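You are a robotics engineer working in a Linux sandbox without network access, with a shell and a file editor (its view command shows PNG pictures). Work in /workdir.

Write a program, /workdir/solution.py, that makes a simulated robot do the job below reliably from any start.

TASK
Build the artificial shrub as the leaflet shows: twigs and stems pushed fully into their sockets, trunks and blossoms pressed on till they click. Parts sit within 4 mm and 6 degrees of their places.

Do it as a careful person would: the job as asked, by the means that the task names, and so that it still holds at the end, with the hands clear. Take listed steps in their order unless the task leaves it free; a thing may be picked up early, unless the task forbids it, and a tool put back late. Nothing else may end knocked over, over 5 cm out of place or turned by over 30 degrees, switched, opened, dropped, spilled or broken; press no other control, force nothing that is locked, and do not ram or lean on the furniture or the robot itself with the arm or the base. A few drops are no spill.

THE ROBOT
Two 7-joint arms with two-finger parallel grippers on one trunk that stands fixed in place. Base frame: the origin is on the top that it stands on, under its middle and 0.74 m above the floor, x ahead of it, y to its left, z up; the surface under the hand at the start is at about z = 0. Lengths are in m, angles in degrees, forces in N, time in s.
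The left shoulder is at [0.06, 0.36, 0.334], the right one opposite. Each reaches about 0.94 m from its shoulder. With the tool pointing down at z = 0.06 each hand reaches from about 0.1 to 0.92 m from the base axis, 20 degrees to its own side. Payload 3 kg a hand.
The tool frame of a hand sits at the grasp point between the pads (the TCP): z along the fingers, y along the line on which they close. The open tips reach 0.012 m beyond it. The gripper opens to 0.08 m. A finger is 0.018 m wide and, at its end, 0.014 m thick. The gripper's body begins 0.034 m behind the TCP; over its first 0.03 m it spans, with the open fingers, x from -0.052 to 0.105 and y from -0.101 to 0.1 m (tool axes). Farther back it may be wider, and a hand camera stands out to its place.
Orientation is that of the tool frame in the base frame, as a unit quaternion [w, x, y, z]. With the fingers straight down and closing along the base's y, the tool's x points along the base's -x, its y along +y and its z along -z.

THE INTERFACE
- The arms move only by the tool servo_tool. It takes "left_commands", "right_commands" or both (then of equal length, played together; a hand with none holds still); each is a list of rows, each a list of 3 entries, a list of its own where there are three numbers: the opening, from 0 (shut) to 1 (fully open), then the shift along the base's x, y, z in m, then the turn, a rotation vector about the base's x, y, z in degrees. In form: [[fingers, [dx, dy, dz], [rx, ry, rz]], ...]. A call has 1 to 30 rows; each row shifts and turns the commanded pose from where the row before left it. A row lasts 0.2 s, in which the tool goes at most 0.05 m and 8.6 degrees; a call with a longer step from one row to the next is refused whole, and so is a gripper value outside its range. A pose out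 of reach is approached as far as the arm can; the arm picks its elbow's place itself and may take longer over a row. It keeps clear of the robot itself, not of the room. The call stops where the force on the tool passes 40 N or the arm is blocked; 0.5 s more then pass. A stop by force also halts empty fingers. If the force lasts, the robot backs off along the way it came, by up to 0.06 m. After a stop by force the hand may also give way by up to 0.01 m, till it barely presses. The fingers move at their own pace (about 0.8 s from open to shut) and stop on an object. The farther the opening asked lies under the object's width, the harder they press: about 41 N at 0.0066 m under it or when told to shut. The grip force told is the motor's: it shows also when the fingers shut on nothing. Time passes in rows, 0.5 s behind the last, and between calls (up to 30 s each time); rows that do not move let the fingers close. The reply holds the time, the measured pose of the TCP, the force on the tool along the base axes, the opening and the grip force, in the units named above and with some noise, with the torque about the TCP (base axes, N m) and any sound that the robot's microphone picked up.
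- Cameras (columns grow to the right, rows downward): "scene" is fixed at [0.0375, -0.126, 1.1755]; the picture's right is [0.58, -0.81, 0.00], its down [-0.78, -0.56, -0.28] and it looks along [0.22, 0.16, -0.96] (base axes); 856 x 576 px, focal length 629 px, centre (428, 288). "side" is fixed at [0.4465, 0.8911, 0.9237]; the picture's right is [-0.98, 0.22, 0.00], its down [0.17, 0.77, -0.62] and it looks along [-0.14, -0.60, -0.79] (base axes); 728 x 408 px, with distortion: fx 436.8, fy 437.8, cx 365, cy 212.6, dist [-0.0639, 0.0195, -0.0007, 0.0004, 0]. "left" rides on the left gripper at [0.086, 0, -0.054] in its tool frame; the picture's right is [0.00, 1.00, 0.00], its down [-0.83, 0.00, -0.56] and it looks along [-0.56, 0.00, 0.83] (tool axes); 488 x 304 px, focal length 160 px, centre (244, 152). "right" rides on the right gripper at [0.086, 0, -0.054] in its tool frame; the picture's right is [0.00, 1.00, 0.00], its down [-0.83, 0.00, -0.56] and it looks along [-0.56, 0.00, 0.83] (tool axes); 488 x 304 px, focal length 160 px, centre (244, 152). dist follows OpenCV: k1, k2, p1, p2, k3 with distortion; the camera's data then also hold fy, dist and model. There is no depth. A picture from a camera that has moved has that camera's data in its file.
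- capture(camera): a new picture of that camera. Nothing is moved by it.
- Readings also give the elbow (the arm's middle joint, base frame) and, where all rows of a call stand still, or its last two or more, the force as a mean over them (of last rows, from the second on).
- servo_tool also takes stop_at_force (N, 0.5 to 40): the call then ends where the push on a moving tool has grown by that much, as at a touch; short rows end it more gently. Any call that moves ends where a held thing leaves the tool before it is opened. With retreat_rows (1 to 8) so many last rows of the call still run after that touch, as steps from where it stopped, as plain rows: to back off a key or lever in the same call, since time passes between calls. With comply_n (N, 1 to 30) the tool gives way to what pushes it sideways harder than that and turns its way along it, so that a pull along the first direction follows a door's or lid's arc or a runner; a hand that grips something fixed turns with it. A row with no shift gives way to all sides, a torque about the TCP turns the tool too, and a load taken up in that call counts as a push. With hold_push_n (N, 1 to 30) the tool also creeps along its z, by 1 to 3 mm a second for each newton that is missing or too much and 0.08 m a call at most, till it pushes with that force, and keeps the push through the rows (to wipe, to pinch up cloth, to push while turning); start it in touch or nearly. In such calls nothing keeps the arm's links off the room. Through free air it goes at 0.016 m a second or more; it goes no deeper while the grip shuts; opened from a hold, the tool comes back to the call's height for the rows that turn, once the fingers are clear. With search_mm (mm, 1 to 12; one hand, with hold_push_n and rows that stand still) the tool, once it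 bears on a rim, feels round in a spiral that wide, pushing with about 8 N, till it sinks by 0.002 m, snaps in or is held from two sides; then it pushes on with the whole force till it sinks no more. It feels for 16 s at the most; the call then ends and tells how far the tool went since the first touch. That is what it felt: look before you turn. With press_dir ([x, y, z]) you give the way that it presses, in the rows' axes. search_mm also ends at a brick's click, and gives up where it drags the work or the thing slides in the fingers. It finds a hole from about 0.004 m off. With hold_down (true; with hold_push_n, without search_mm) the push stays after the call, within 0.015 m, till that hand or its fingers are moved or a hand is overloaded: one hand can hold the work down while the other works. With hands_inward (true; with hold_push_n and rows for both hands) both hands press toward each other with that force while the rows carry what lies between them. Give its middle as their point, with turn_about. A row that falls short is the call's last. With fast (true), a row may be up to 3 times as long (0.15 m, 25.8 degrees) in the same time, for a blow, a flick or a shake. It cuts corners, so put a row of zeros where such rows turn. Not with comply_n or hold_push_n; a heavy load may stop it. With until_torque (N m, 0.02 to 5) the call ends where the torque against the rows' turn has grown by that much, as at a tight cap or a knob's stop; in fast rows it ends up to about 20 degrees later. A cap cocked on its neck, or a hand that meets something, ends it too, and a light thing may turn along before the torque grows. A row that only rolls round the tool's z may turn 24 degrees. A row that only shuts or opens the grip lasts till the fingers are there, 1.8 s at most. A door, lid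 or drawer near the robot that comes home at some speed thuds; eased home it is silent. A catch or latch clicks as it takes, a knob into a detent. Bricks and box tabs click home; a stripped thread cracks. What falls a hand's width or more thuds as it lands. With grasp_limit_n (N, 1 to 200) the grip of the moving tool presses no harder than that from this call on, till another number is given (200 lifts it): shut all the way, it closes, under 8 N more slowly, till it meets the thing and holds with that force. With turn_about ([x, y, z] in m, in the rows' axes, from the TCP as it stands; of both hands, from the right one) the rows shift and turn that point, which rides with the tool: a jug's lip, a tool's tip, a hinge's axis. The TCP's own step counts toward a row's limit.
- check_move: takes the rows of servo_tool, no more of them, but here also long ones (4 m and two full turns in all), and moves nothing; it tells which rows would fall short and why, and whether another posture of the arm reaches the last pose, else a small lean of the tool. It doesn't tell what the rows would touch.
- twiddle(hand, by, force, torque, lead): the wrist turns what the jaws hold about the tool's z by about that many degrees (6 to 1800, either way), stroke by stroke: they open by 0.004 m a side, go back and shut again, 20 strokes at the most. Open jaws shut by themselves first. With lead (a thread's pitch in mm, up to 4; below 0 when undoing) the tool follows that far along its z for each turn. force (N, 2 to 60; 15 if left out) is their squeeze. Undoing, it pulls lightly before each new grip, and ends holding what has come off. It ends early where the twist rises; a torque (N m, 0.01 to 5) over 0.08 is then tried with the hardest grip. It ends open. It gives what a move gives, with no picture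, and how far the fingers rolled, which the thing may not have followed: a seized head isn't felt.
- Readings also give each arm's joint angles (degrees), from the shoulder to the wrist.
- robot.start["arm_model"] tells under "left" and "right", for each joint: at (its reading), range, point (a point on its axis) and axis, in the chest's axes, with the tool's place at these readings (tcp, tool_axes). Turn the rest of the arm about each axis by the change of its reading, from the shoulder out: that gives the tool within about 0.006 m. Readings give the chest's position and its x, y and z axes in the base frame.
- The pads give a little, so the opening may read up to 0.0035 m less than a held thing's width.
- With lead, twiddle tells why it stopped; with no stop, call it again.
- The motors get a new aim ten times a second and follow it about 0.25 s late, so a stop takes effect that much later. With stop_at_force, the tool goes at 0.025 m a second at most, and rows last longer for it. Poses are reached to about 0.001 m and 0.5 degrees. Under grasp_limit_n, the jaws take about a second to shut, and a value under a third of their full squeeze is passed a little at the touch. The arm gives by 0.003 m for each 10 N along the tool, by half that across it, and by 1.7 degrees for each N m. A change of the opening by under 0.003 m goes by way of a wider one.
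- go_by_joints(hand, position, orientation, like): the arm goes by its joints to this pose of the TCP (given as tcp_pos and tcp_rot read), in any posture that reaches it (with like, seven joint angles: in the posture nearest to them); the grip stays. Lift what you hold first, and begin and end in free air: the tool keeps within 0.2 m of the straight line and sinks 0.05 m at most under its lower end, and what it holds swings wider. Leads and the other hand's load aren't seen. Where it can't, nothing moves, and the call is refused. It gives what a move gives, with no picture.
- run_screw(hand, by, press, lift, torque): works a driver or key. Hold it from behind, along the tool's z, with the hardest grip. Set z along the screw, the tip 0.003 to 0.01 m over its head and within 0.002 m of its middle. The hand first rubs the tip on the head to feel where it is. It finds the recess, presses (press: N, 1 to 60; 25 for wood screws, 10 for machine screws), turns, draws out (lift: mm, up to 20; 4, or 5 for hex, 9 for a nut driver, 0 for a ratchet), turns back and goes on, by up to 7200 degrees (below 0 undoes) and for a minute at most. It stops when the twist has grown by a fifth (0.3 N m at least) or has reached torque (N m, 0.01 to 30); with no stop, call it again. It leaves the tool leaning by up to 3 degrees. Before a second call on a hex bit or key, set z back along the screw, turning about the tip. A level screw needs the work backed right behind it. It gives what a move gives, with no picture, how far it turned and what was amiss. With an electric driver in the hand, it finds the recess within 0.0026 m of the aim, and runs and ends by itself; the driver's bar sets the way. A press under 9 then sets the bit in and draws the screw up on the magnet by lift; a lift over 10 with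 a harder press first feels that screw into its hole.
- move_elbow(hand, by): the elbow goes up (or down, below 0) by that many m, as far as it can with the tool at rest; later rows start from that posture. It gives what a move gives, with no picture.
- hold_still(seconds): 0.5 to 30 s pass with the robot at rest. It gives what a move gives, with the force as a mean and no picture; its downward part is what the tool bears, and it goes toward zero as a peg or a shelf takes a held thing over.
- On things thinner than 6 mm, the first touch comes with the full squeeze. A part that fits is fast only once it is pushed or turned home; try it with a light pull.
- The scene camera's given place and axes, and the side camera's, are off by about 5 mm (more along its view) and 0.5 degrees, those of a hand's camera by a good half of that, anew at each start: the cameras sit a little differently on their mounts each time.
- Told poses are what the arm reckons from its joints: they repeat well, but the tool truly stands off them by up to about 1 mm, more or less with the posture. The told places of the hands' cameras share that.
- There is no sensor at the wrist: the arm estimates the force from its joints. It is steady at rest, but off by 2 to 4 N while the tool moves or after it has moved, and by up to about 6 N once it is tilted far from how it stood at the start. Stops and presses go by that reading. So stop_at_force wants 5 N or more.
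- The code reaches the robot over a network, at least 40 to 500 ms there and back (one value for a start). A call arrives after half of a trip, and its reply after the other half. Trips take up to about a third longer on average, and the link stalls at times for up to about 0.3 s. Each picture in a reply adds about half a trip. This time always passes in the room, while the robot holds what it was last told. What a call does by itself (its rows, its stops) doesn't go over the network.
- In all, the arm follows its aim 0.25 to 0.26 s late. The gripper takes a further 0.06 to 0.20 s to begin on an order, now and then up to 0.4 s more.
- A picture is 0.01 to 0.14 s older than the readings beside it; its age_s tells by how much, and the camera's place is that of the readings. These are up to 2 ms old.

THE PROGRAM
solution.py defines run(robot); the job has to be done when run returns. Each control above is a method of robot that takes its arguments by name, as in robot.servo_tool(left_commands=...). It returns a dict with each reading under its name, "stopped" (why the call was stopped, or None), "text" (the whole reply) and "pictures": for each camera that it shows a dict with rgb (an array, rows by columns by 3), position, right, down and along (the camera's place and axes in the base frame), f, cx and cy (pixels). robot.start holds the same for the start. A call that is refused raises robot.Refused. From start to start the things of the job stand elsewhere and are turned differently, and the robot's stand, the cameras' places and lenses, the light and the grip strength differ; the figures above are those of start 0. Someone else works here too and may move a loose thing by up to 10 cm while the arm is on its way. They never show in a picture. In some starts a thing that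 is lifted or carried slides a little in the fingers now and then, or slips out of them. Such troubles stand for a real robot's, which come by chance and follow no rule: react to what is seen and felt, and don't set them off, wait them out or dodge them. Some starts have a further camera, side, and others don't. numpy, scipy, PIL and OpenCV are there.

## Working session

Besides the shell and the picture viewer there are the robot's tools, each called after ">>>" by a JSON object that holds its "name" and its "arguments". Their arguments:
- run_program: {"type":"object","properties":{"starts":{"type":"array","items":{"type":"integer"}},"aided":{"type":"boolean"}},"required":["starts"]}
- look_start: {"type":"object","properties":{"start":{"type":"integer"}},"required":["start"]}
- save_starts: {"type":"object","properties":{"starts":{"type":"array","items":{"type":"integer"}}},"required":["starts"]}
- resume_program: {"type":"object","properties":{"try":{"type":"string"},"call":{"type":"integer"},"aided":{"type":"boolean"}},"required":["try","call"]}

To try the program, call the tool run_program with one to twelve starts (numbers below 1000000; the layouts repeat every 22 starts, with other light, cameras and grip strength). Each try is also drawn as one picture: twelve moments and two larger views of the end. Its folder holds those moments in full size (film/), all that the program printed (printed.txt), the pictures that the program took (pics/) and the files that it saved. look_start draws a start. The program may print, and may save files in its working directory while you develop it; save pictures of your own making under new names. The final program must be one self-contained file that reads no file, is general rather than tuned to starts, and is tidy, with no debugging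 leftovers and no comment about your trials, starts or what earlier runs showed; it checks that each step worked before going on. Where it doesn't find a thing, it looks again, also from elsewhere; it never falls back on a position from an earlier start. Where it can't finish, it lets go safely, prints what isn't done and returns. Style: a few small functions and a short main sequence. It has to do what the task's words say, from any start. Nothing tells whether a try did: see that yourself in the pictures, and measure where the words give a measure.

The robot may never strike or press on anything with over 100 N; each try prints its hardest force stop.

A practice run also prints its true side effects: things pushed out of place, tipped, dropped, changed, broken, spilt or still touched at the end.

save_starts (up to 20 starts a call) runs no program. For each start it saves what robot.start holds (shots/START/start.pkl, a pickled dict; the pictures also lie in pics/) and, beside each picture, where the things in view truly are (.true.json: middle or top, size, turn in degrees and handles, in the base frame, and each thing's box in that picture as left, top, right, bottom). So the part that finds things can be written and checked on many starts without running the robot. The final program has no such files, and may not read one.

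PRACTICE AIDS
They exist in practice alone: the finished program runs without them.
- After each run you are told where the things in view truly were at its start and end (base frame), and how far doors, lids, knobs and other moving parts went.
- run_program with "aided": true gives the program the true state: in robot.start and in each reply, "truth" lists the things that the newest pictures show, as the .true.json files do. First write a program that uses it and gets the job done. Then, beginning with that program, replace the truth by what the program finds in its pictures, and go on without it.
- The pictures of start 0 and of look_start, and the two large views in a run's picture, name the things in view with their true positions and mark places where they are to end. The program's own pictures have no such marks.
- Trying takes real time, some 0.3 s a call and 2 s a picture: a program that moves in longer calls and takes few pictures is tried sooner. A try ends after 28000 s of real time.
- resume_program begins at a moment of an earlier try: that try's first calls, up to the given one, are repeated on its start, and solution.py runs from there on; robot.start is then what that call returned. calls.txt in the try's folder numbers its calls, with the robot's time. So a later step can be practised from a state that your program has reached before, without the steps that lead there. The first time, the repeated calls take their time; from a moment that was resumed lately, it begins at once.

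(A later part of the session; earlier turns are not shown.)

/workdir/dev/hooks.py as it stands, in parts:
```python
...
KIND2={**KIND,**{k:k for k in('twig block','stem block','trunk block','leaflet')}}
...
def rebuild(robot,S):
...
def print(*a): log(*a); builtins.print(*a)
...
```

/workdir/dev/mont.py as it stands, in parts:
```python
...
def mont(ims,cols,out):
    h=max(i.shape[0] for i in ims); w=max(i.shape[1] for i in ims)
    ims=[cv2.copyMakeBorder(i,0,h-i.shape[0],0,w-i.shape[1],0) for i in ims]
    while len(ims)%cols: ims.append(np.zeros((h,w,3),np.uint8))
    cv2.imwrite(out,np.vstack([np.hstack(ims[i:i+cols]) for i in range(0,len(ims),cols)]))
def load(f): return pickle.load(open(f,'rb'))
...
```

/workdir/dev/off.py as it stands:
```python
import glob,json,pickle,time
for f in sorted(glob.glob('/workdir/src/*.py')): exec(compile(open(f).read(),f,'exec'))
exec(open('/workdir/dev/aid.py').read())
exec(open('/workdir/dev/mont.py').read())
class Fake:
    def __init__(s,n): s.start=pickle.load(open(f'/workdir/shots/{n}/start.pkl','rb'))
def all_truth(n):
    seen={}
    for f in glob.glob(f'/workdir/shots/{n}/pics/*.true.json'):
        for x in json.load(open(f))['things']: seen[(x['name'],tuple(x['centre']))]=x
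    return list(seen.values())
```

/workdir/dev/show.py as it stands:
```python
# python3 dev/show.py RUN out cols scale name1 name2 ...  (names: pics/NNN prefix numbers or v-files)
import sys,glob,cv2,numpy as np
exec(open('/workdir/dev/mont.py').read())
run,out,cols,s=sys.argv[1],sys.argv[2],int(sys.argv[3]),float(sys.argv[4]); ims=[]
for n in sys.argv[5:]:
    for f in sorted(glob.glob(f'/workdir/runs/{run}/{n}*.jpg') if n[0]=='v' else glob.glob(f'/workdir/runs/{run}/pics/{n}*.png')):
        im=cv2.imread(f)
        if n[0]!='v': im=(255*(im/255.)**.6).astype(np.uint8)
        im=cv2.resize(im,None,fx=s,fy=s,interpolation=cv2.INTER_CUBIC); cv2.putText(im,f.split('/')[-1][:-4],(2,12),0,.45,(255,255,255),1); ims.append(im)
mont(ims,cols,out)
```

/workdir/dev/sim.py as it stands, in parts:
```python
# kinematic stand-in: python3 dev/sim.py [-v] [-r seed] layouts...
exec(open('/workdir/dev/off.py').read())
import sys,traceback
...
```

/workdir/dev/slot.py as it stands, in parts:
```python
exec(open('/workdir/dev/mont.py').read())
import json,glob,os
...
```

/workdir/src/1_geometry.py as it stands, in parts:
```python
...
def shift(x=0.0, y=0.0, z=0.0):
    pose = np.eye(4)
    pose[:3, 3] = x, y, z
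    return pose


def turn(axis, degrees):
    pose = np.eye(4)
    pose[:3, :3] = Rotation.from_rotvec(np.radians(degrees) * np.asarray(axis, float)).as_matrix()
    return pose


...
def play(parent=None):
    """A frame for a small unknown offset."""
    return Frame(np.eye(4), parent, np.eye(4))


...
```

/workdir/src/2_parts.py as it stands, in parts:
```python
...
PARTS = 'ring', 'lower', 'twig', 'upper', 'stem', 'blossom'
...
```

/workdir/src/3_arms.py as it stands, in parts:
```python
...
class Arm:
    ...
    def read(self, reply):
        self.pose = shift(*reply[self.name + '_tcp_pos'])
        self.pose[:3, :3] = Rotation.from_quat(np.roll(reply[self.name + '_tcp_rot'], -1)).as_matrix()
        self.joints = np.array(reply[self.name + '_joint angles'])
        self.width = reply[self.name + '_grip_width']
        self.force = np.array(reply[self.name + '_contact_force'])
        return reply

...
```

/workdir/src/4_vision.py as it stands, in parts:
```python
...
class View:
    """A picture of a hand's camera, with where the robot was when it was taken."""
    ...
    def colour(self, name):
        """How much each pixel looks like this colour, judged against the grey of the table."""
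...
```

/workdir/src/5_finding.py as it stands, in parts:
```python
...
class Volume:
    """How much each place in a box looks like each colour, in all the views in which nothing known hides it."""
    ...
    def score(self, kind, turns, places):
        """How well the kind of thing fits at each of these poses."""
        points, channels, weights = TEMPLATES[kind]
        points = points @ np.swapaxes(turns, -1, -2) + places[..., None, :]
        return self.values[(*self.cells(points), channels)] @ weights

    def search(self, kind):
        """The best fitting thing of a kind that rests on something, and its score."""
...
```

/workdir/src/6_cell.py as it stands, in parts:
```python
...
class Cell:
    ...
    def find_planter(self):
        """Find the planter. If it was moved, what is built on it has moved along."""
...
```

```bash
cd /workdir && for s in 42 34 38 26; do echo == $s; grep -vE "settle|err|in hand|calibr" runs/033_start$s/log.txt | cut -c1-170 | sed 's/  */ /g' | tr '\n' '|' | cut -c1-3000; echo; done
```

```text
== 42
 43 SURVEY 1 16 views| 109 slot -89.5304219445108| 109 PICK ring [ 0.141 -0.579 0. ] right tilt -15 h 18 cost 1.8 None| 125 width 0.0553 F [ 1.1 0.4 -1.3]| 135 DROP ring [0.3485 0.2329 0.276 ]| 137 reply servo_tool heard: thud| 138 PICK twig [ 0.345 0.288 -0. ] right tilt 0 h 133 cost -0.2 None| 146 width 0.0238 F [ 0.7 -0.4 -0.7]| 152 DROP twig [ 0.2128 -0.0141 0.198 ]| 154 reply servo_tool heard: thud| 156 PICK upper [0.308 0.111 0. ] right tilt 0 h 70 cost -0.4 None| 164 width 0.015 F [-0.4 0.7 0. ]| 169 DROP upper [0.4969 0.0923 0.2354]| 171 reply servo_tool heard: thud| 172 PICK stem [ 0.336 -0.367 0. ] left tilt 15 h 81 cost 0.2 None| 189 width 0.0098 F [-1.9 1.4 -0.6]| 196 DROP stem [ 0.4174 -0.3536 0.2399]| 198 reply servo_tool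 heard: thud| 199 PICK blossom [ 0.357 -0.603 0. ] right tilt -15 h 19 cost 0.2 None| 213 width 0.0444 F [ 0.8 0.3 -0.9]| 227 DROP blossom [ 0.2763 -0.2379 0.1562]| 228 reply servo_tool heard: thud| 229 PICK twig [0.597 0.162 0. ] left tilt 0 h 133 cost -0.3 None| 243 width 0.0234 F [-1. 0.3 0.1]| 248 DROP twig [ 0.3504 -0.0353 0.2641]| 249 reply servo_tool heard: thud| 250 PICK blossom [ 0.281 -0.454 -0. ] right tilt -15 h 19 cost 1.5 None| 261 reply servo_tool stops so far: 1, the hardest at 63 N | stopped in row 4 (right hand): the force on the tool passed its limit at 63 N (the readings are from af| 261 the right arm was stopped| 312 SURVEY 2 16 views| 354 SURVEY 3 16 views|

== 34
 55 SURVEY 1 16 views| 121 slot 89.79284963435592| 121 PICK ring [ 0.325 -0.461 0. ] right tilt -15 h 18 cost 0.8 None| 135 width 0.055 F [-0.7 0.9 0.8]| 149 DROP ring [0.3409 0.1277 0.1633]| 151 PICK lower [0.094 0.212 0. ] right tilt 15 h 106 cost 1.3 None| 158 miss [ 0.3 -0.4 -1.1] [-0.1 -0.1 0.3]| 161 width 0.0176 F [0. 1.3 7.6]| 165 miss [-0.4 0.8 1.4] [-0.1 0.1 -0.1]| 177 DROP lower [0.4865 0.078 0.2878]| 179 reply servo_tool heard: thud| 180 PICK twig [0.407 0.112 0. ] right tilt 0 h 133 cost -0.3 None| 183 the twig is not where it was| 184 PICK upper [0.186 0.149 0. ] right tilt 0 h 70 cost -0.4 None| 196 width 0.015 F [0.1 0.8 0.6]| 209 DROP upper [ 0.4223 -0.4108 0.2743]| 211 reply servo_tool heard: thud| 213 PICK stem [ 0.122 -0.093 0. ] left tilt 0 h 81 cost -0.0 None| 229 width 0.0096 F [ 1.5 -0.9 -0.6]| 236 DROP stem [0.3877 0.0258 0.2913]| 237 reply servo_tool heard: thud| 238 PICK blossom [ 0.249 -0.199 -0. ] left tilt 0 h 19 cost 0.0 None| 249 width 0.0442 F [1.6 0.9 0.7]| 257 DROP blossom [ 0.4623 -0.2651 0.264 ]| 258 reply servo_tool heard: thud| 259 PICK twig [ 0.49 -0.005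 0. ] left tilt 0 h 133 cost -0.3 None| 270 width 0.0234 F [ 1.8 -0.6 0.3]| 284 DROP twig [ 0.3668 -0.3398 0.2298]| 285 reply servo_tool heard: thud| 286 PICK blossom [ 0.068 -0.174 -0. ] left tilt 0 h 19 cost 0.1 None| 294 reply go_by_joints stops so far: 1, the hardest at 40 N | stopped (left hand): the force on the tool passed its limit at 40 N (the readings are from after the | 294 the left arm was stopped| 343 SURVEY 2 16 views| 390 SURVEY 3 16 views|

== 38
 41 SURVEY 1 16 views| 91 slot 89.5851594921296| 91 PICK ring [ 0.198 -0.107 0. ] left tilt 0 h 18 cost 0.1 None| 97 the ring is not where it was| 97 PICK lower [0.152 0.117 0. ] right tilt 0 h 95 cost -0.2 None| 110 width 0.0207 F [-0.6 2. 1.4]| 123 off right [ -3. -46. -23. 129. 14. 69. 115.] [-12. -44. -18. 128. 21. 71. 110.]| 129 DROP lower [ 0.3033 -0.3787 0.2638]| 131 reply servo_tool heard: thud| 132 PICK twig [0.421 0.425 0. ] left tilt 0 h 133 cost -0.1 None| 144 width 0.0238 F [ 1.5 0.5 -1. ]| 151 DROP twig [ 0.3603 -0.2616 0.2191]| 153 reply servo_tool heard: thud| 154 PICK upper [0.463 0.178 0. ] right tilt 0 h 70 cost -0.2 None| 169 width 0.0152 F [1.2 1.8 0.1]| 178 reply go_by_joints heard: thud| 178 reply go_by_joints stopped (right hand): the held thing left the tool; the commanded pose is now the measured one| 178 the right arm was stopped| 180 PICK stem [ 0.304 -0.518 0. ] right tilt 15 h 81 cost 0.4 None| 187 width 0.0101 F [1.2 2.2 2.4]| 192 DROP stem [ 0.2884 -0.2846 0.1999]| 194 reply servo_tool heard: thud| 195 PICK blossom [ 0.27 -0.195 0. ] left tilt 0 h 19 cost 0.0 None| 207 the blossom is not where it was| 207 PICK twig [0.366 0.295 0.01 ] right tilt 0 h 133 cost -0.2 None| 225 width 0.0234 F [ 0.9 2.2 -0.1]| 236 DROP twig [ 0.2569 -0.0068 0.1856]| 237 reply servo_tool heard: thud| 289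 SURVEY 2 16 views| 333 SURVEY 3 16 views|

== 26
 50 SURVEY 1 16 views| 112 slot -90.27874692842384| 113 PICK ring [ 0.271 -0.426 0. ] right tilt -15 h 18 cost 1.8 None| 125 width 0.0552 F [ 0.1 0.1 -0.4]| 134 DROP ring [ 0.3315 -0.4222 0.1822]| 135 reply servo_tool heard: thud| 136 PICK lower [0.098 0.195 0. ] right tilt 15 h 95 cost 0.4 None| 146 width 0.0208 F [-0.1 -0.6 1.7]| 157 DROP lower [ 0.3154 -0.0513 0.2543]| 158 reply servo_tool heard: thud| 160 PICK twig [ 0.486 -0.039 0. ] right tilt 0 h 133 cost -0.3 None| 167 width 0.0232 F [ 0.7 -1. 1.1]| 172 DROP twig [ 0.4467 -0.3053 0.2137]| 173 reply servo_tool heard: thud| 176 PICK upper [ 0.269 0.343 -0. ] right tilt 15 h 70 cost 0.2 None| 186 width 0.0152 F [-0.7 -0.2 1.1]| 190 the upper is not in the fingers as it was| 193 PICK stem [ 0.376 -0.531 0. ] right tilt 0 h 81 cost 0.1 None| 206 width 0.0096 F [0.3 0.6 2.4]| 217 DROP stem [0.3626 0.0125 0.1496]| 218 reply servo_tool heard: thud| 219 PICK blossom [ 0.188 -0.452 0. ] right tilt -30 h 19 cost 2.3 None| 228 width 0.0443 F [-0.3 -1.1 2. ]| 241 DROP blossom [0.463 0.2302 0.2306]| 243 reply servo_tool heard: thud| 244 PICK twig [0.432 0.436 0. ] left tilt 0 h 133 cost -0.1 None| 258 width 0.0236 F [-1.2 0.1 1.9]| 264 DROP twig [0.3293 0.2469 0.289 ]| 266 reply servo_tool heard: thud| 268 PICK blossom [ 0.162 -0.165 0. ] left tilt 0 h 19 cost 0.1 None| 279 width 0.0443 F [-2.1 -0.3 1. ]| 286 DROP blossom [ 0.2704 -0.103 0.2693]| 287 reply servo_tool heard: thud, thud| 288 reply servo_tool heard: thud, thud| 321 SURVEY 2 16 views| 367 SURVEY 3 16 views|
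```

View /workdir/runs/033_start42/film.png

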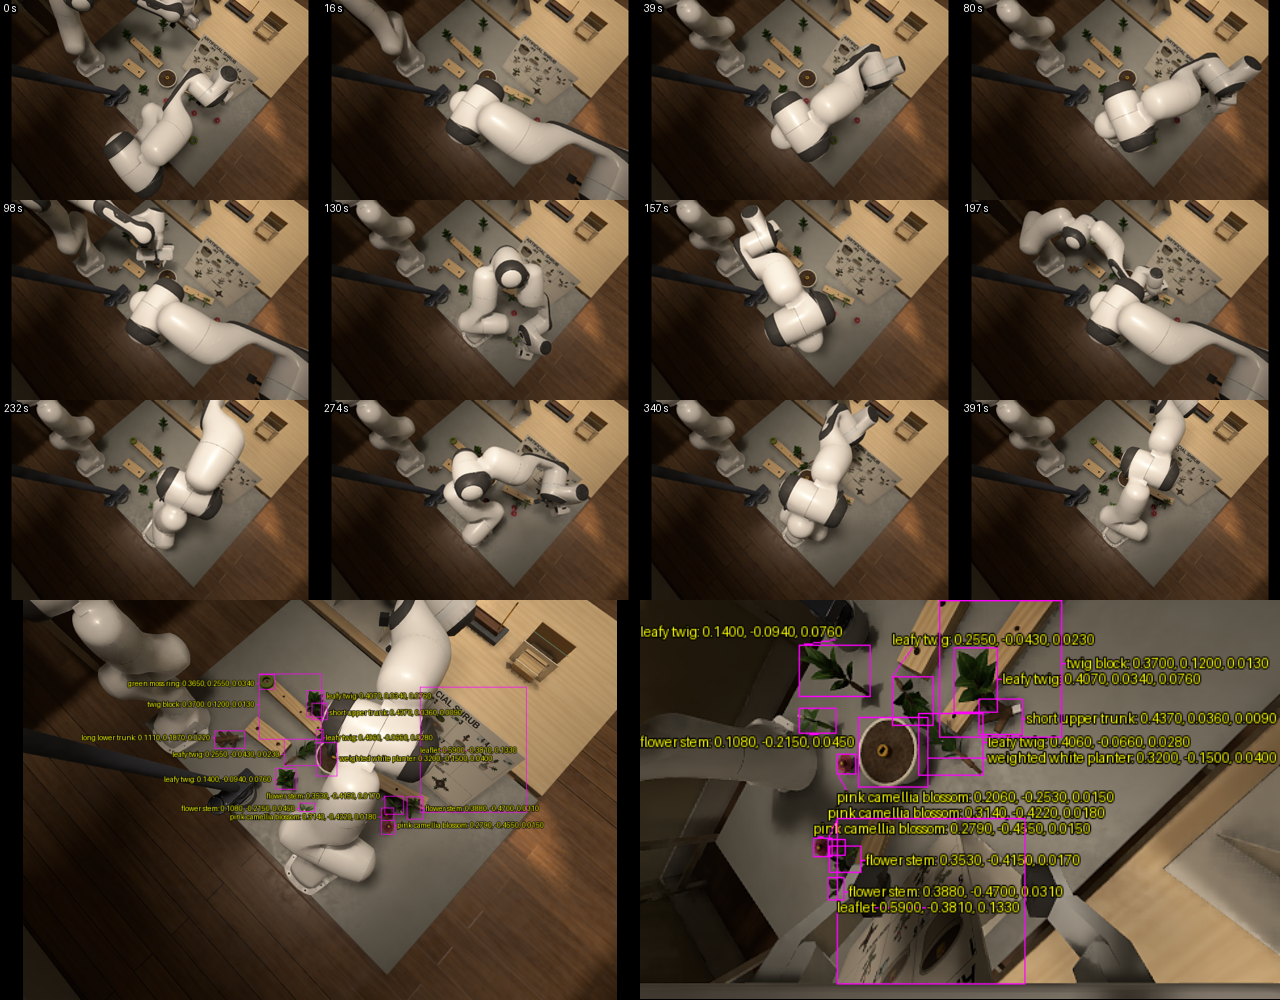

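```bash
cd /workdir && export OMP_NUM_THREADS=1 OPENBLAS_NUM_THREADS=1; cat > dev/sv.py <<'E'
# load a survey dump: cell, views
exec(open('/workdir/dev/off.py').read())
exec(open('/workdir/dev/hooks.py').read())
def log(*a): builtins.print(*a) if VERB else 0
VERB=False
def load_sv(path,keep_things=True):
    S,V=pickle.load(open(path,'rb')); r=Fake(0); cell=rebuild(r,S); del cell.survey; arms={a.name:a for a in cell.arms}; cell.views=[]
    for d in V:
        v=View(dict(f=d['f'],cx=d['c'][0],cy=d['c'][1],rgb=cv2.imdecode(d['png'],1)),arms[d['arm']],cell.arms)
        v.balls,v.truth,v.tools=d['balls'],d['truth'],{arms[n]:(p,play()) for n,p in d['tools'].items()}; cell.views.append(v)
    for a,q in zip(cell.arms,S['joints']): a.joints=q
    if not keep_things: cell.things=[]
    return cell
def truths(cell):
    seen=[]
    for v in cell.views[::-1]:
        for t in v.truth:
            if t['name'] in KIND2 and not any(s['name']==t['name'] and np.linalg.norm(np.subtract(s['centre'],t['centre']))<.01 for s in seen) and t['centre'][0]<.8: seen.append(t)
    return seen
E
cat > tmp/a.py <<'E'
exec(open('/workdir/dev/sv.py').read())
for s in (42,34):
  for k in (1,2,3):
    c=load_sv(f'/workdir/runs/033_start{s}/sv{k:02d}.pkl'); print(s,k,[ (t['centre'],t['yaw']) for t in truths(c) if t['name']=='leaflet'])
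print([(KIND2[t['name']],t['centre'],t['tilt']) for t in truths(c)])
E
python3 tmp/a.py; grep -B12 "upper is not" runs/033_start26/log.txt | cut -c1-150; grep -B8 "left the tool" runs/033_start38/log.txt | cut -c1-150;  ls runs/033_start26/v*upper* runs/033_start38/v*upper*; ls runs/033_start34/film | head -20; grep -n "stopped" runs/033_start34/log.txt | cut -c1-100; awk '$2>285 && $2<345' runs/033_start34/calls.txt | tr '\n' ' '
```

```text
42 1 [([0.578, -0.363, 0.133], -90.0)]
42 2 [([0.59, -0.381, 0.133], -90.0)]
42 3 [([0.59, -0.381, 0.133], -90.0)]
34 1 [([0.592, -0.379, 0.133], -93.0)]
34 2 []
34 3 []
[]
 167   width 0.0232 F [ 0.7 -1.   1.1]
 169     settle twig [0.81]
 169   in hand [ 0.4  0.1 -0.3  0.  -0.3  0.2]
 169        held twig err [-0.4 -0.2  0.9] tilt 0/0 | 
 172 DROP twig [ 0.4467 -0.3053  0.2137]
 173       reply servo_tool heard: thud
 176 PICK upper [ 0.269  0.343 -0.   ] right tilt 15 h 70 cost 0.2 None
 182     settle upper [0.77]
 182        loose upper err [-0.2  1.2  0.2] tilt 0/0 | 
 184     settle upper [0.75]
 184        loose upper err [0.1 0.8 0.4] tilt 0/0 | 
 186   width 0.0152 F [-0.7 -0.2  1.1]
 190 the upper is not in the fingers as it was
 165        loose upper err [ 0.   0.6 -0. ] tilt 0/0 | 
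 168     settle upper [0.55]
 168        loose upper err [0.  0.9 0.2] tilt 0/0 | 
 169   width 0.0152 F [1.2 1.8 0.1]
 175     settle upper [0.48 0.49 0.49 0.48 0.48]
 175   in hand [ 0.1 -0.6 -0.2 -0.5 -0.1 -0.8]
 175        held upper err [0.1 0.3 0.1] tilt 1/0 | 
 178       reply go_by_joints heard: thud
 178       reply go_by_joints stopped (right hand): the held thing left the tool; the commanded pose is now the measured one
runs/033_start26/v032_upper.jpg
runs/033_start26/v033_upper.jpg
runs/033_start38/v030_upper.jpg
runs/033_start38/v031_upper.jpg
runs/033_start38/v032_upper.jpg
00_0s.png
01_24s.png
02_41s.png
03_64s.png
04_104s.png
05_138s.png
06_165s.png
07_206s.png
08_243s.png
09_301s.png
10_355s.png
11_439s.png
86: 294       reply go_by_joints stops so far: 1, the hardest at 40 N | stopped (left hand): the for
87: 294 the left arm was stopped
155 286.3 s servo_tool 156 287.7 s servo_tool 157 289.3 s servo_tool 158 289.7 s capture 159 293.1 s go_by_joints 160 296.0 s go_by_joints 161 297.7 s go_by_joints 162 299.0 s go_by_joints 163 300.7 s servo_tool 164 302.4 s servo_tool 165 304.4 s servo_tool 166 308.6 s go_by_joints 167 310.4 s go_by_joints 168 311.9 s go_by_joints 169 313.1 s go_by_joints 170 314.4 s go_by_joints 171 316.2 s go_by_joints 172 319.0 s go_by_joints 173 321.2 s go_by_joints 174 324.6 s go_by_joints 175 326.4 s go_by_joints 176 326.8 s capture 177 329.1 s go_by_joints 178 329.6 s capture 179 332.5 s go_by_joints 180 333.0 s capture 181 335.4 s go_by_joints 182 335.8 s capture 183 339.0 s go_by_joints 184 339.4 s capture 185 342.4 s go_by_joints 186 342.8 s capture 187 344.9 s go_by_joints 
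```

View /workdir/runs/033_start34/film.png

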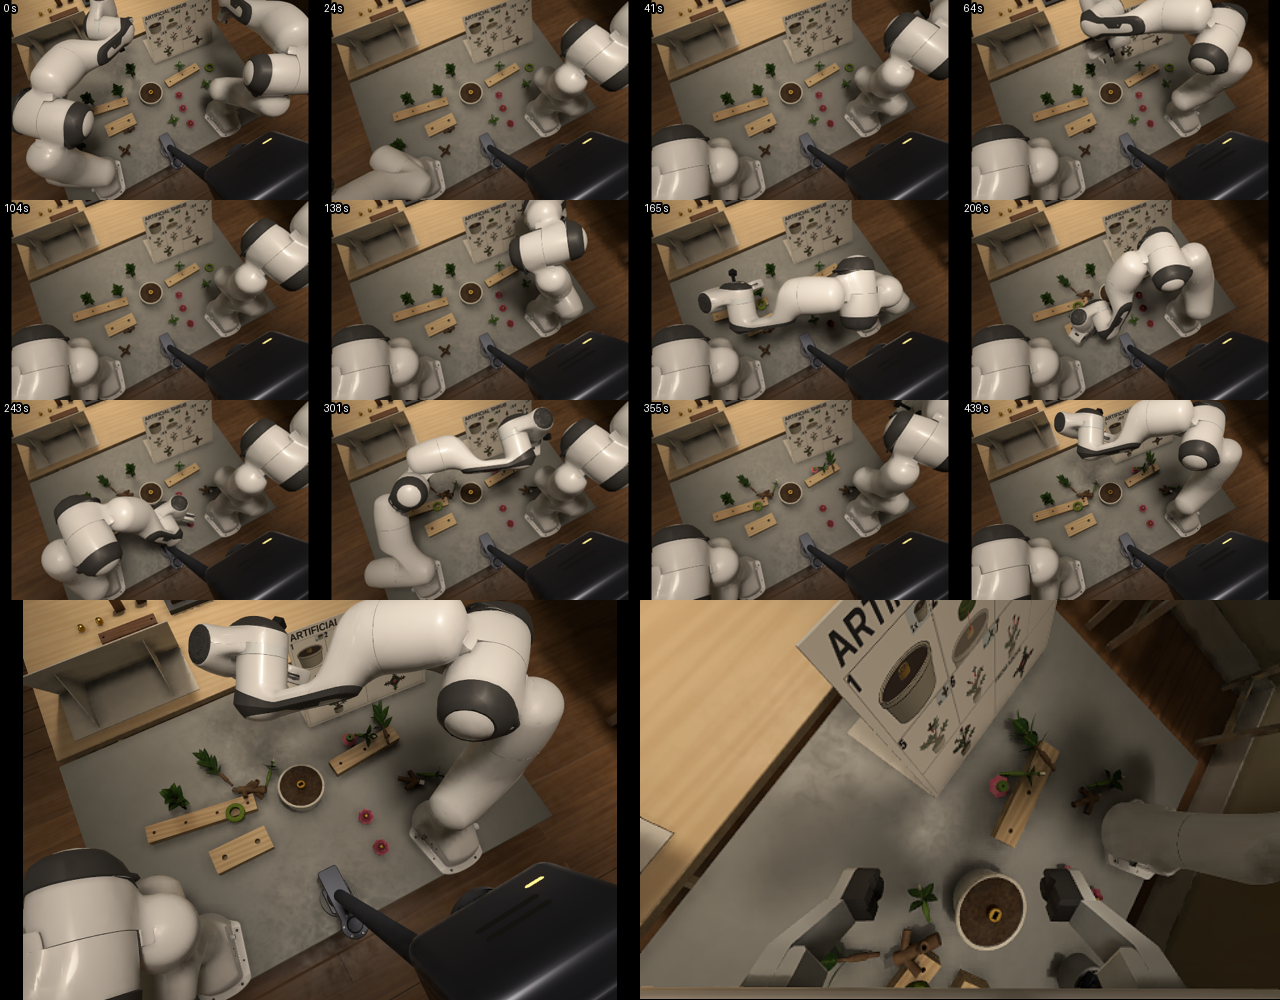

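```bash
cd /workdir && ls runs/033_start26/pics | grep png | sed -n '35,39p'; python3 dev/show.py 033_start26 tmp/m.jpg 3 1 v032 v033 $(ls runs/033_start26/pics | grep png | sed -n '36,38p' | cut -c1-3)
```

```text
131_right.png
141_right.png
144_right.png
148_right.png
156_right.png
```

View /workdir/tmp/m.jpg

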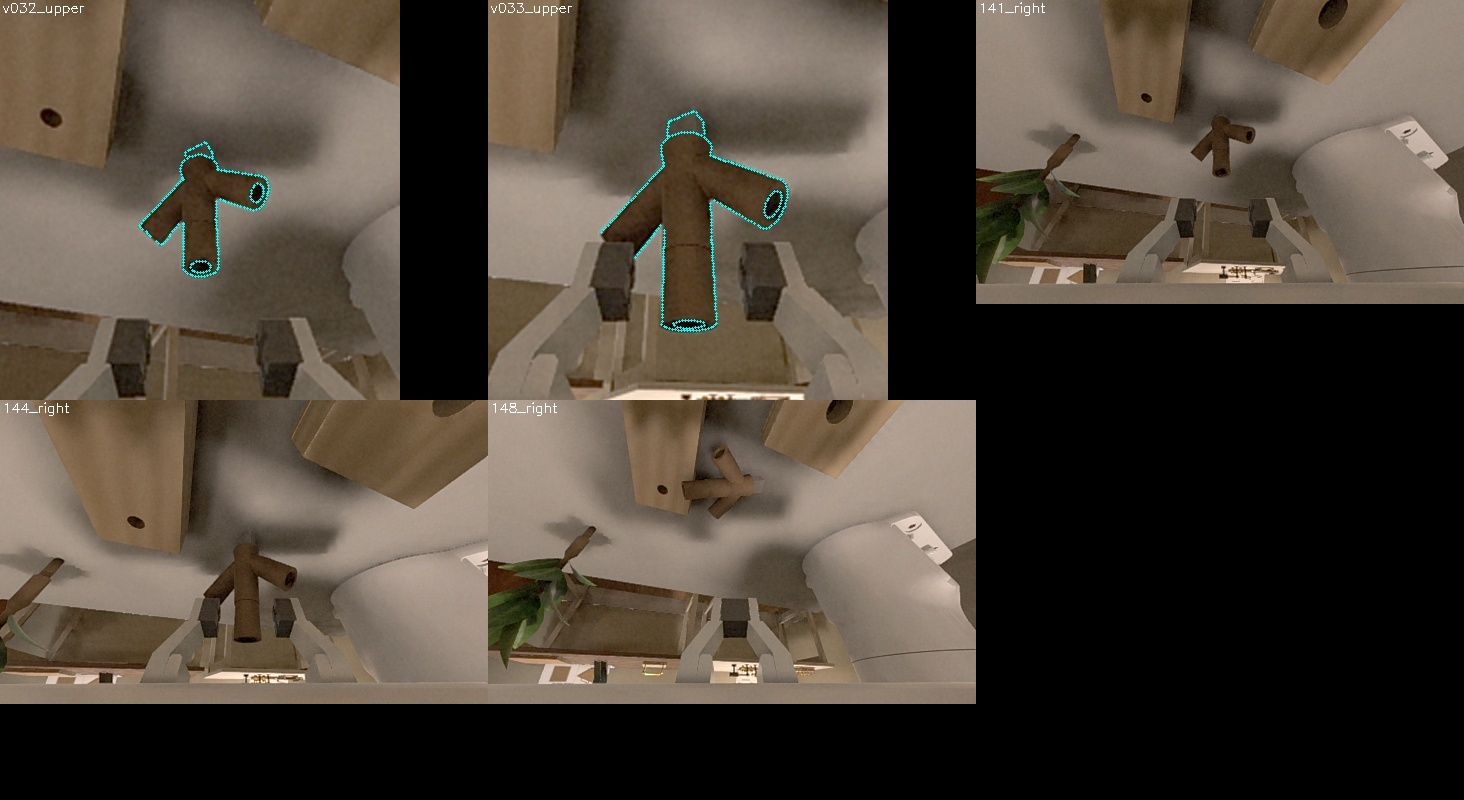

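```bash
cd /workdir && ls runs/033_start42/film; python3 - <<'E'
import cv2,glob,numpy as np
exec(open('dev/mont.py').read())
fs=sorted(glob.glob('runs/033_start42/film/*.png')); ims=[cv2.imread(f) for f in fs]; print(ims[0].shape)
h,w=ims[0].shape[:2]
out=[]
for f,im in zip(fs,ims):
    d=cv2.addWeighted(im,.5,255-ims[4],.5,0)[int(h*.2):int(h*.75),int(w*.55):int(w*.95)]; cv2.putText(d,f[-11:-4],(2,12),0,.45,(255,255,255),1); out.append(d)
mont([out[i] for i in (1,5,6,7,8,9)],3,'tmp/m.jpg')
E
```

```text
00_0s.png
01_16s.png
02_39s.png
03_80s.png
04_98s.png
05_130s.png
06_157s.png
07_197s.png
08_232s.png
09_274s.png
10_340s.png
11_391s.png
(400, 640, 3)
```

View /workdir/tmp/m.jpg

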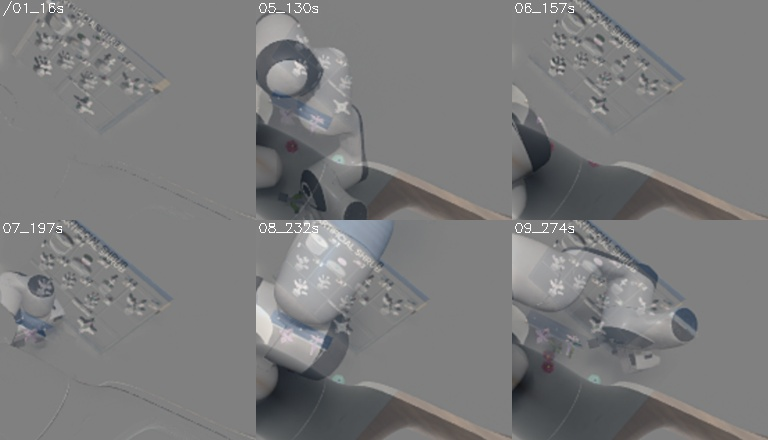

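View /workdir/runs/033_start34/film/09_301s.png

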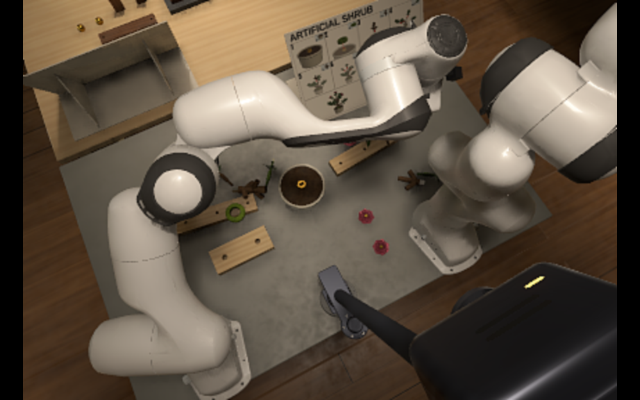

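```bash
cd /workdir && export OMP_NUM_THREADS=1 OPENBLAS_NUM_THREADS=1; cat > tmp/a.py <<'E'
exec(open('/workdir/dev/sv.py').read())
for s in (42,34,26,38):
    c=load_sv(f'/workdir/runs/033_start{s}/sv02.pkl'); print(s,[(t.kind,t.local[:2,3].round(3).tolist(),round(np.degrees(np.arctan2(*t.local[1::-1,0])))) for t in c.things if t.kind not in PARTS])
for r in ('032_start0','032_start7','032_start20','032_start6','030_start1','030_start2','030_start3'):
    S=pickle.load(open(f'/workdir/runs/{r}/ck01.pkl','rb')); print(r,[(t[1][:2,3].round(3).tolist(),round(np.degrees(np.arctan2(*t[1][1::-1,0])))) for t in S['things'] if t[0]=='leaflet'],[(t['centre'],t['yaw'],t['size']) for t in all_truth(int(r.split('start')[1])) if t['name']=='leaflet' and t['centre'][0]<.8])
E
python3 tmp/a.py; cat > solution.py <<'E'
def run(robot):
    print(robot.start['text'])
    for c in ('scene','left','right'): robot.capture(camera=c)
E
```

```text
42 [('planter', [0.32, -0.149], -90), ('twig block', [0.37, 0.121], 90), ('trunk block', [0.214, 0.091], 96), ('stem block', [0.4, -0.385], -73)]
34 [('planter', [0.32, -0.05], 90), ('leaflet', [0.59, -0.38], -92), ('twig block', [0.378, 0.245], -98), ('stem block', [0.353, -0.28], 95), ('trunk block', [0.24, 0.18], 90)]
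26 [('planter', [0.32, -0.05], -90), ('leaflet', [0.616, -0.389], -89), ('twig block', [0.35, 0.193], -87), ('stem block', [0.36, -0.29], -90), ('trunk block', [0.24, 0.181], 90)]
38 [('planter', [0.32, -0.05], 90), ('leaflet', [0.563, -0.432], -94), ('twig block', [0.365, 0.249], -92), ('trunk block', [0.24, 0.18], 90), ('stem block', [0.368, -0.272], 95)]
032_start0 [([0.613, -0.192], -88)] [([0.615, -0.193, 0.133], -88.0, [0.42, 0.193, 0.265])]
032_start7 [([0.617, -0.203], -92)] [([0.619, -0.202, 0.133], -92.0, [0.42, 0.193, 0.265])]
032_start20 [([0.576, -0.363], -89)] [([0.578, -0.363, 0.133], -90.0, [0.42, 0.193, 0.265])]
032_start6 [([0.605, -0.439], -87)] [([0.604, -0.44, 0.133], -87.0, [0.42, 0.193, 0.265])]
030_start1 [([0.611, -0.262], -89)] [([0.613, -0.264, 0.133], -89.0, [0.42, 0.193, 0.265])]
030_start2 [([0.599, -0.432], -88)] [([0.599, -0.435, 0.133], -89.0, [0.42, 0.193, 0.265])]
030_start3 [([0.598, -0.41], -98)] [([0.599, -0.411, 0.133], -98.0, [0.42, 0.193, 0.265])]
```

>>> {"name": "resume_program", "arguments": {"try": "033_start34", "call": 162}}

```text
start 34: the program ran to its end; ended at 301 s after 3 calls; force stops 0; side effects: fc twig3 is still touched; picture: runs/034_start34/film.png
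truly, at the start (base frame, m): green moss ring middle [0.325, -0.46, 0.008], turned 90.0 degrees; leafy twig middle [0.221, 0.408, 0.076], turned -25.0 degrees; leafy twig middle [0.435, 0.28, 0.076], turned 47.0 degrees; leafy twig middle [0.407, 0.113, 0.076], turned 97.0 degrees; leafy twig middle [0.49, -0.005, 0.076], turned -162.0 degrees; flower stem middle [0.123, -0.093, 0.045], turned -99.0 degrees; flower stem middle [0.227, -0.364, 0.045], turned -179.0 degrees; flower stem middle [0.398, -0.282, 0.045], turned 153.0 degrees; long lower trunk middle [0.094, 0.212, 0.053], turned -60.0 degrees; short upper trunk middle [0.186, 0.149, 0.04], turned 89.0 degrees; pink camellia blossom middle [0.249, -0.199, 0.015], turned 132.0 degrees; pink camellia blossom middle [0.068, -0.174, 0.015], turned 8.0 degrees; pink camellia blossom middle [0.167, -0.18, 0.015], turned 83.0 degrees; leaflet middle [0.592, -0.379, 0.133], turned -93.0 degrees; weighted white planter middle [0.32, -0.05, 0.04], turned -90.0 degrees; twig block middle [0.378, 0.245, 0.013], turned -98.0 degrees
truly, at the end (base frame, m): 
clock: 299.0
left_tcp_pos: [0.3275, -0.3249, 0.3564]
left_tcp_rot: [0.092, -0.563, 0.811, -0.133]
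left_contact_force: [1.4, -0.7, -1.7]
left_wrist_torque: [0.09, 0.16, 0.3]
left_grip_width: 0.023
left_gripper_force: 33.3
left_joint angles: [24.6, 55.0, 79.8, 77.1, -71.9, 85.4, -191.5]
left_elbow: [0.2688, 0.1749, 0.5032]
right_tcp_pos: [0.1378, -0.8005, 0.5006]
right_tcp_rot: [0.0, 0.641, 0.767, 0.0]
right_contact_force: [1.0, 1.0, 1.3]
right_wrist_torque: [0.08, 0.15, 0.06]
right_grip_width: 0.0797
right_gripper_force: 0.0
right_joint angles: [-77.2, -20.0, -2.3, 115.0, -0.8, 84.9, 0.5]
right_elbow: [0.0501, -0.331, 0.659]
chest position: [-0.0, -0.0001, 0.3339]
chest axes: [[1.0, 0.0, 0.0], [0.0, 1.0, 0.0], [0.0, 0.0, 1.0]]
```

```bash
cd /workdir && export OMP_NUM_THREADS=1 OPENBLAS_NUM_THREADS=1; cat > tmp/a.py <<'E'
exec(open('/workdir/dev/sv.py').read())
for s in (42,34,26,38):
    c=load_sv(f'/workdir/runs/033_start{s}/sv01.pkl'); c.find_planter(); V=Volume(c.views,c.things)
    t=[t for t in truths(c) if t['name']=='leaflet'][0]; T=shift(*t['centre'][:2])@turn(Z,t['yaw'])
    print(s,t['centre'],'true score %.2f'%V.score('leaflet',T[:3,:3],T[:3,3]),[(round(sc,2),th.local[:2,3].round(3).tolist()) for th,sc in (V.search('leaflet') for _ in range(4))])
    if s==42:
        ims=[np.hstack([v.image[...,::-1].astype(np.uint8),cv2.cvtColor((v.colour('ink')*255).astype(np.uint8),8)]) for v in c.views[8:]]
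        mont([ims[i] for i in (1,2,3,4,6,7)],2,'/workdir/tmp/m.jpg')
E
python3 tmp/a.py
```

```text
42 [0.578, -0.363, 0.133] true score 0.37 [(np.float64(0.41), [0.576, -0.363]), (np.float64(0.41), [0.576, -0.363]), (np.float64(0.41), [0.576, -0.363]), (np.float64(0.4), [0.577, -0.364])]
34 [0.592, -0.379, 0.133] true score 0.37 [(np.float64(0.4), [0.59, -0.379]), (np.float64(0.4), [0.591, -0.38]), (np.float64(0.4), [0.59, -0.379]), (np.float64(0.14), [0.261, 0.256])]
26 [0.618, -0.39, 0.133] true score 0.34 [(np.float64(0.39), [0.616, -0.39]), (np.float64(0.15), [0.391, 0.375]), (np.float64(0.4), [0.616, -0.39]), (np.float64(0.4), [0.617, -0.389])]
38 [0.563, -0.433, 0.133] true score 0.40 [(np.float64(0.42), [0.563, -0.432]), (np.float64(0.42), [0.563, -0.433]), (np.float64(0.41), [0.562, -0.433]), (np.float64(0.41), [0.563, -0.432])]
```

View /workdir/tmp/m.jpg

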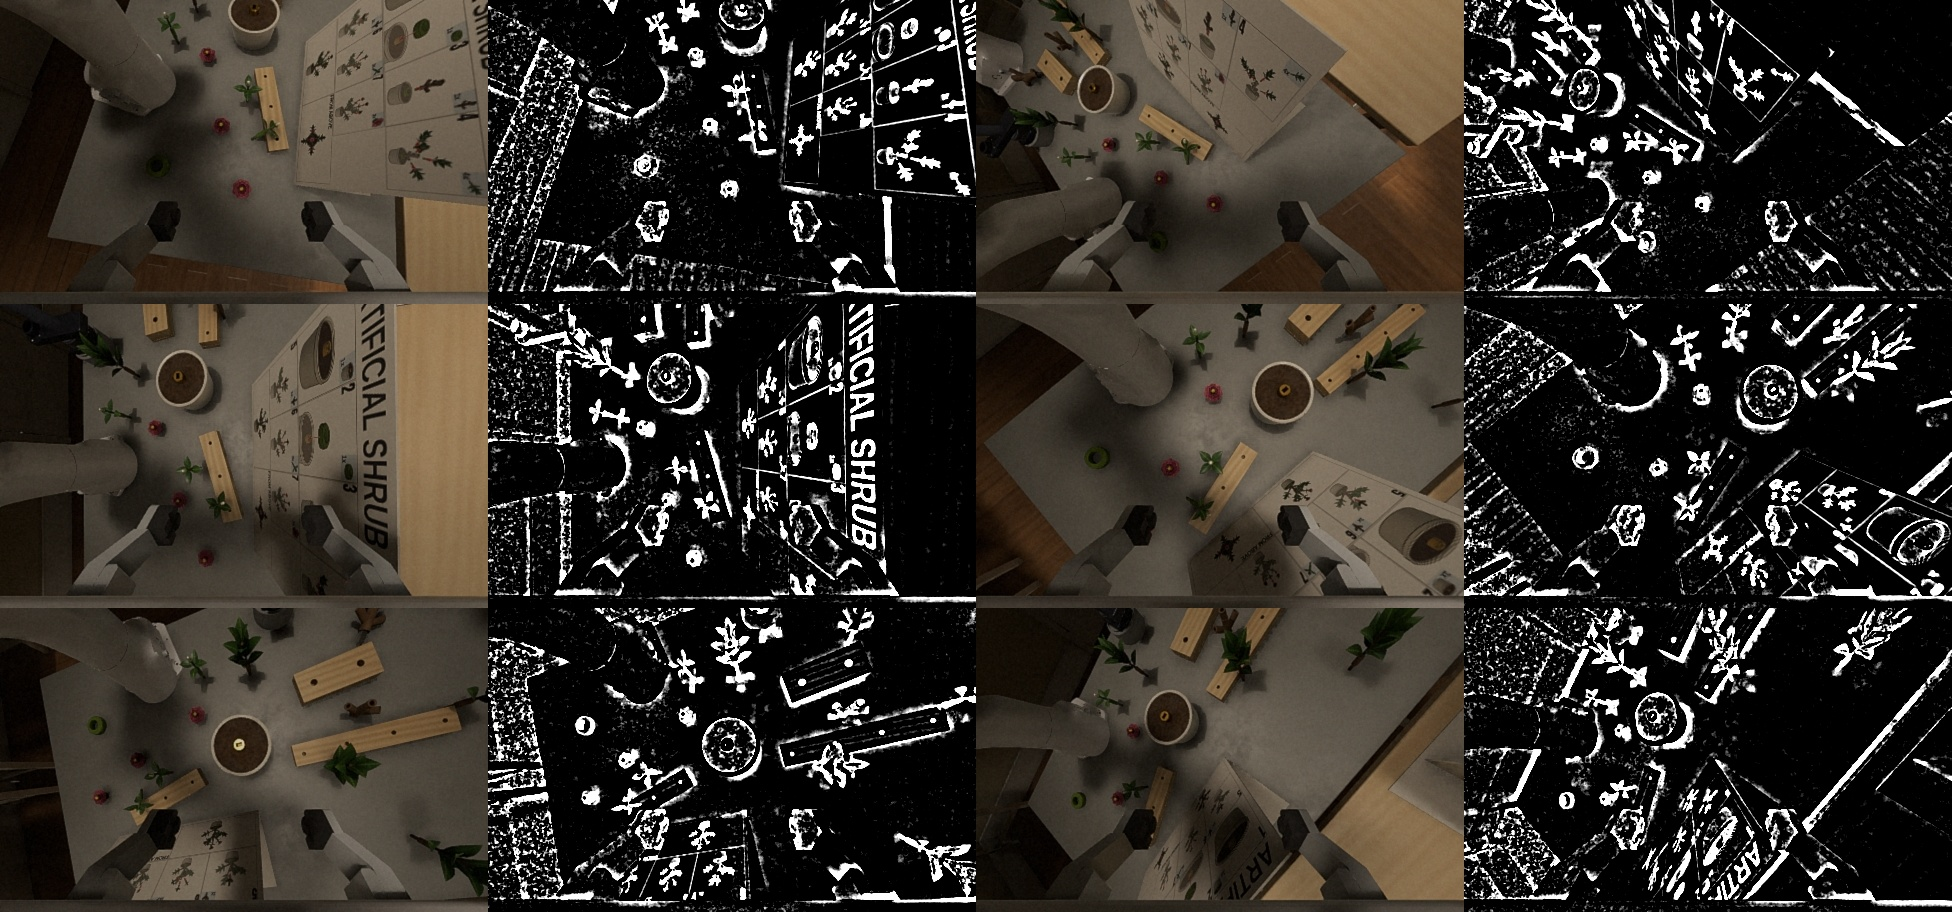

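>>> {"name": "resume_program", "arguments": {"try": "033_start34", "call": 171}}

```text
start 34: the program ran to its end; ended at 318 s after 3 calls; force stops 1, the hardest at 40 N; side effects: none; picture: runs/035_start34/film.png
truly, at the start (base frame, m): green moss ring middle [0.325, -0.46, 0.008], turned 90.0 degrees; leafy twig middle [0.221, 0.408, 0.076], turned -25.0 degrees; leafy twig middle [0.435, 0.28, 0.076], turned 47.0 degrees; leafy twig middle [0.407, 0.113, 0.076], turned 97.0 degrees; leafy twig middle [0.49, -0.005, 0.076], turned -162.0 degrees; flower stem middle [0.123, -0.093, 0.045], turned -99.0 degrees; flower stem middle [0.227, -0.364, 0.045], turned -179.0 degrees; flower stem middle [0.398, -0.282, 0.045], turned 153.0 degrees; long lower trunk middle [0.094, 0.212, 0.053], turned -60.0 degrees; short upper trunk middle [0.186, 0.149, 0.04], turned 89.0 degrees; pink camellia blossom middle [0.249, -0.199, 0.015], turned 132.0 degrees; pink camellia blossom middle [0.068, -0.174, 0.015], turned 8.0 degrees; pink camellia blossom middle [0.167, -0.18, 0.015], turned 83.0 degrees; leaflet middle [0.592, -0.379, 0.133], turned -93.0 degrees; weighted white planter middle [0.32, -0.05, 0.04], turned -90.0 degrees; twig block middle [0.378, 0.245, 0.013], turned -98.0 degrees
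truly, at the end (base frame, m): 
clock: 316.2
left_tcp_pos: [0.4495, -0.0728, 0.1681]
left_tcp_rot: [0.105, 0.777, 0.619, 0.047]
left_contact_force: [0.7, -0.1, -1.0]
left_wrist_torque: [-0.22, 0.06, 0.08]
left_grip_width: 0.0605
left_gripper_force: 0.1
left_joint angles: [-5.8, 26.5, 53.9, 126.0, -48.5, 33.7, -20.1]
left_elbow: [0.2508, 0.3119, 0.5952]
right_tcp_pos: [0.1377, -0.8005, 0.5006]
right_tcp_rot: [0.001, 0.641, 0.767, 0.0]
right_contact_force: [1.1, 1.2, 0.7]
right_wrist_torque: [-0.05, 0.03, 0.03]
right_grip_width: 0.0797
right_gripper_force: 0.0
right_joint angles: [-77.1, -20.0, -2.3, 115.0, -0.8, 84.9, 0.5]
right_elbow: [0.0501, -0.331, 0.659]
chest position: [-0.0, -0.0001, 0.3339]
chest axes: [[1.0, 0.0, 0.0], [0.0, 1.0, 0.0], [0.0, 0.0, 1.0]]
stops so far: 1, the hardest at 40 N
```

```bash
cd /workdir && ls runs/035_start34/pics | grep png; grep " err " runs/033_start34/log.txt | tail -3; python3 dev/show.py 035_start34 tmp/m.jpg 2 1 001 002 2>&1 | tail -1; sed -n 165,175p runs/033_start34/calls.txt | tr '\n' ' '
```

```text
207_scene.png
208_left.png
209_right.png
 244        loose blossom err [ 0.1 -1.  -0.5] tilt 0/0 | 
 247        loose blossom err [-0.  -0.7 -0.1] tilt 0/0 | 
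 253        held blossom err [ 1.1 -0.8  0.3] tilt 1/0 | 
ValueError: max() iterable argument is empty
165 304.4 s servo_tool 166 308.6 s go_by_joints 167 310.4 s go_by_joints 168 311.9 s go_by_joints 169 313.1 s go_by_joints 170 314.4 s go_by_joints 171 316.2 s go_by_joints 172 319.0 s go_by_joints 173 321.2 s go_by_joints 174 324.6 s go_by_joints 175 326.4 s go_by_joints 
```

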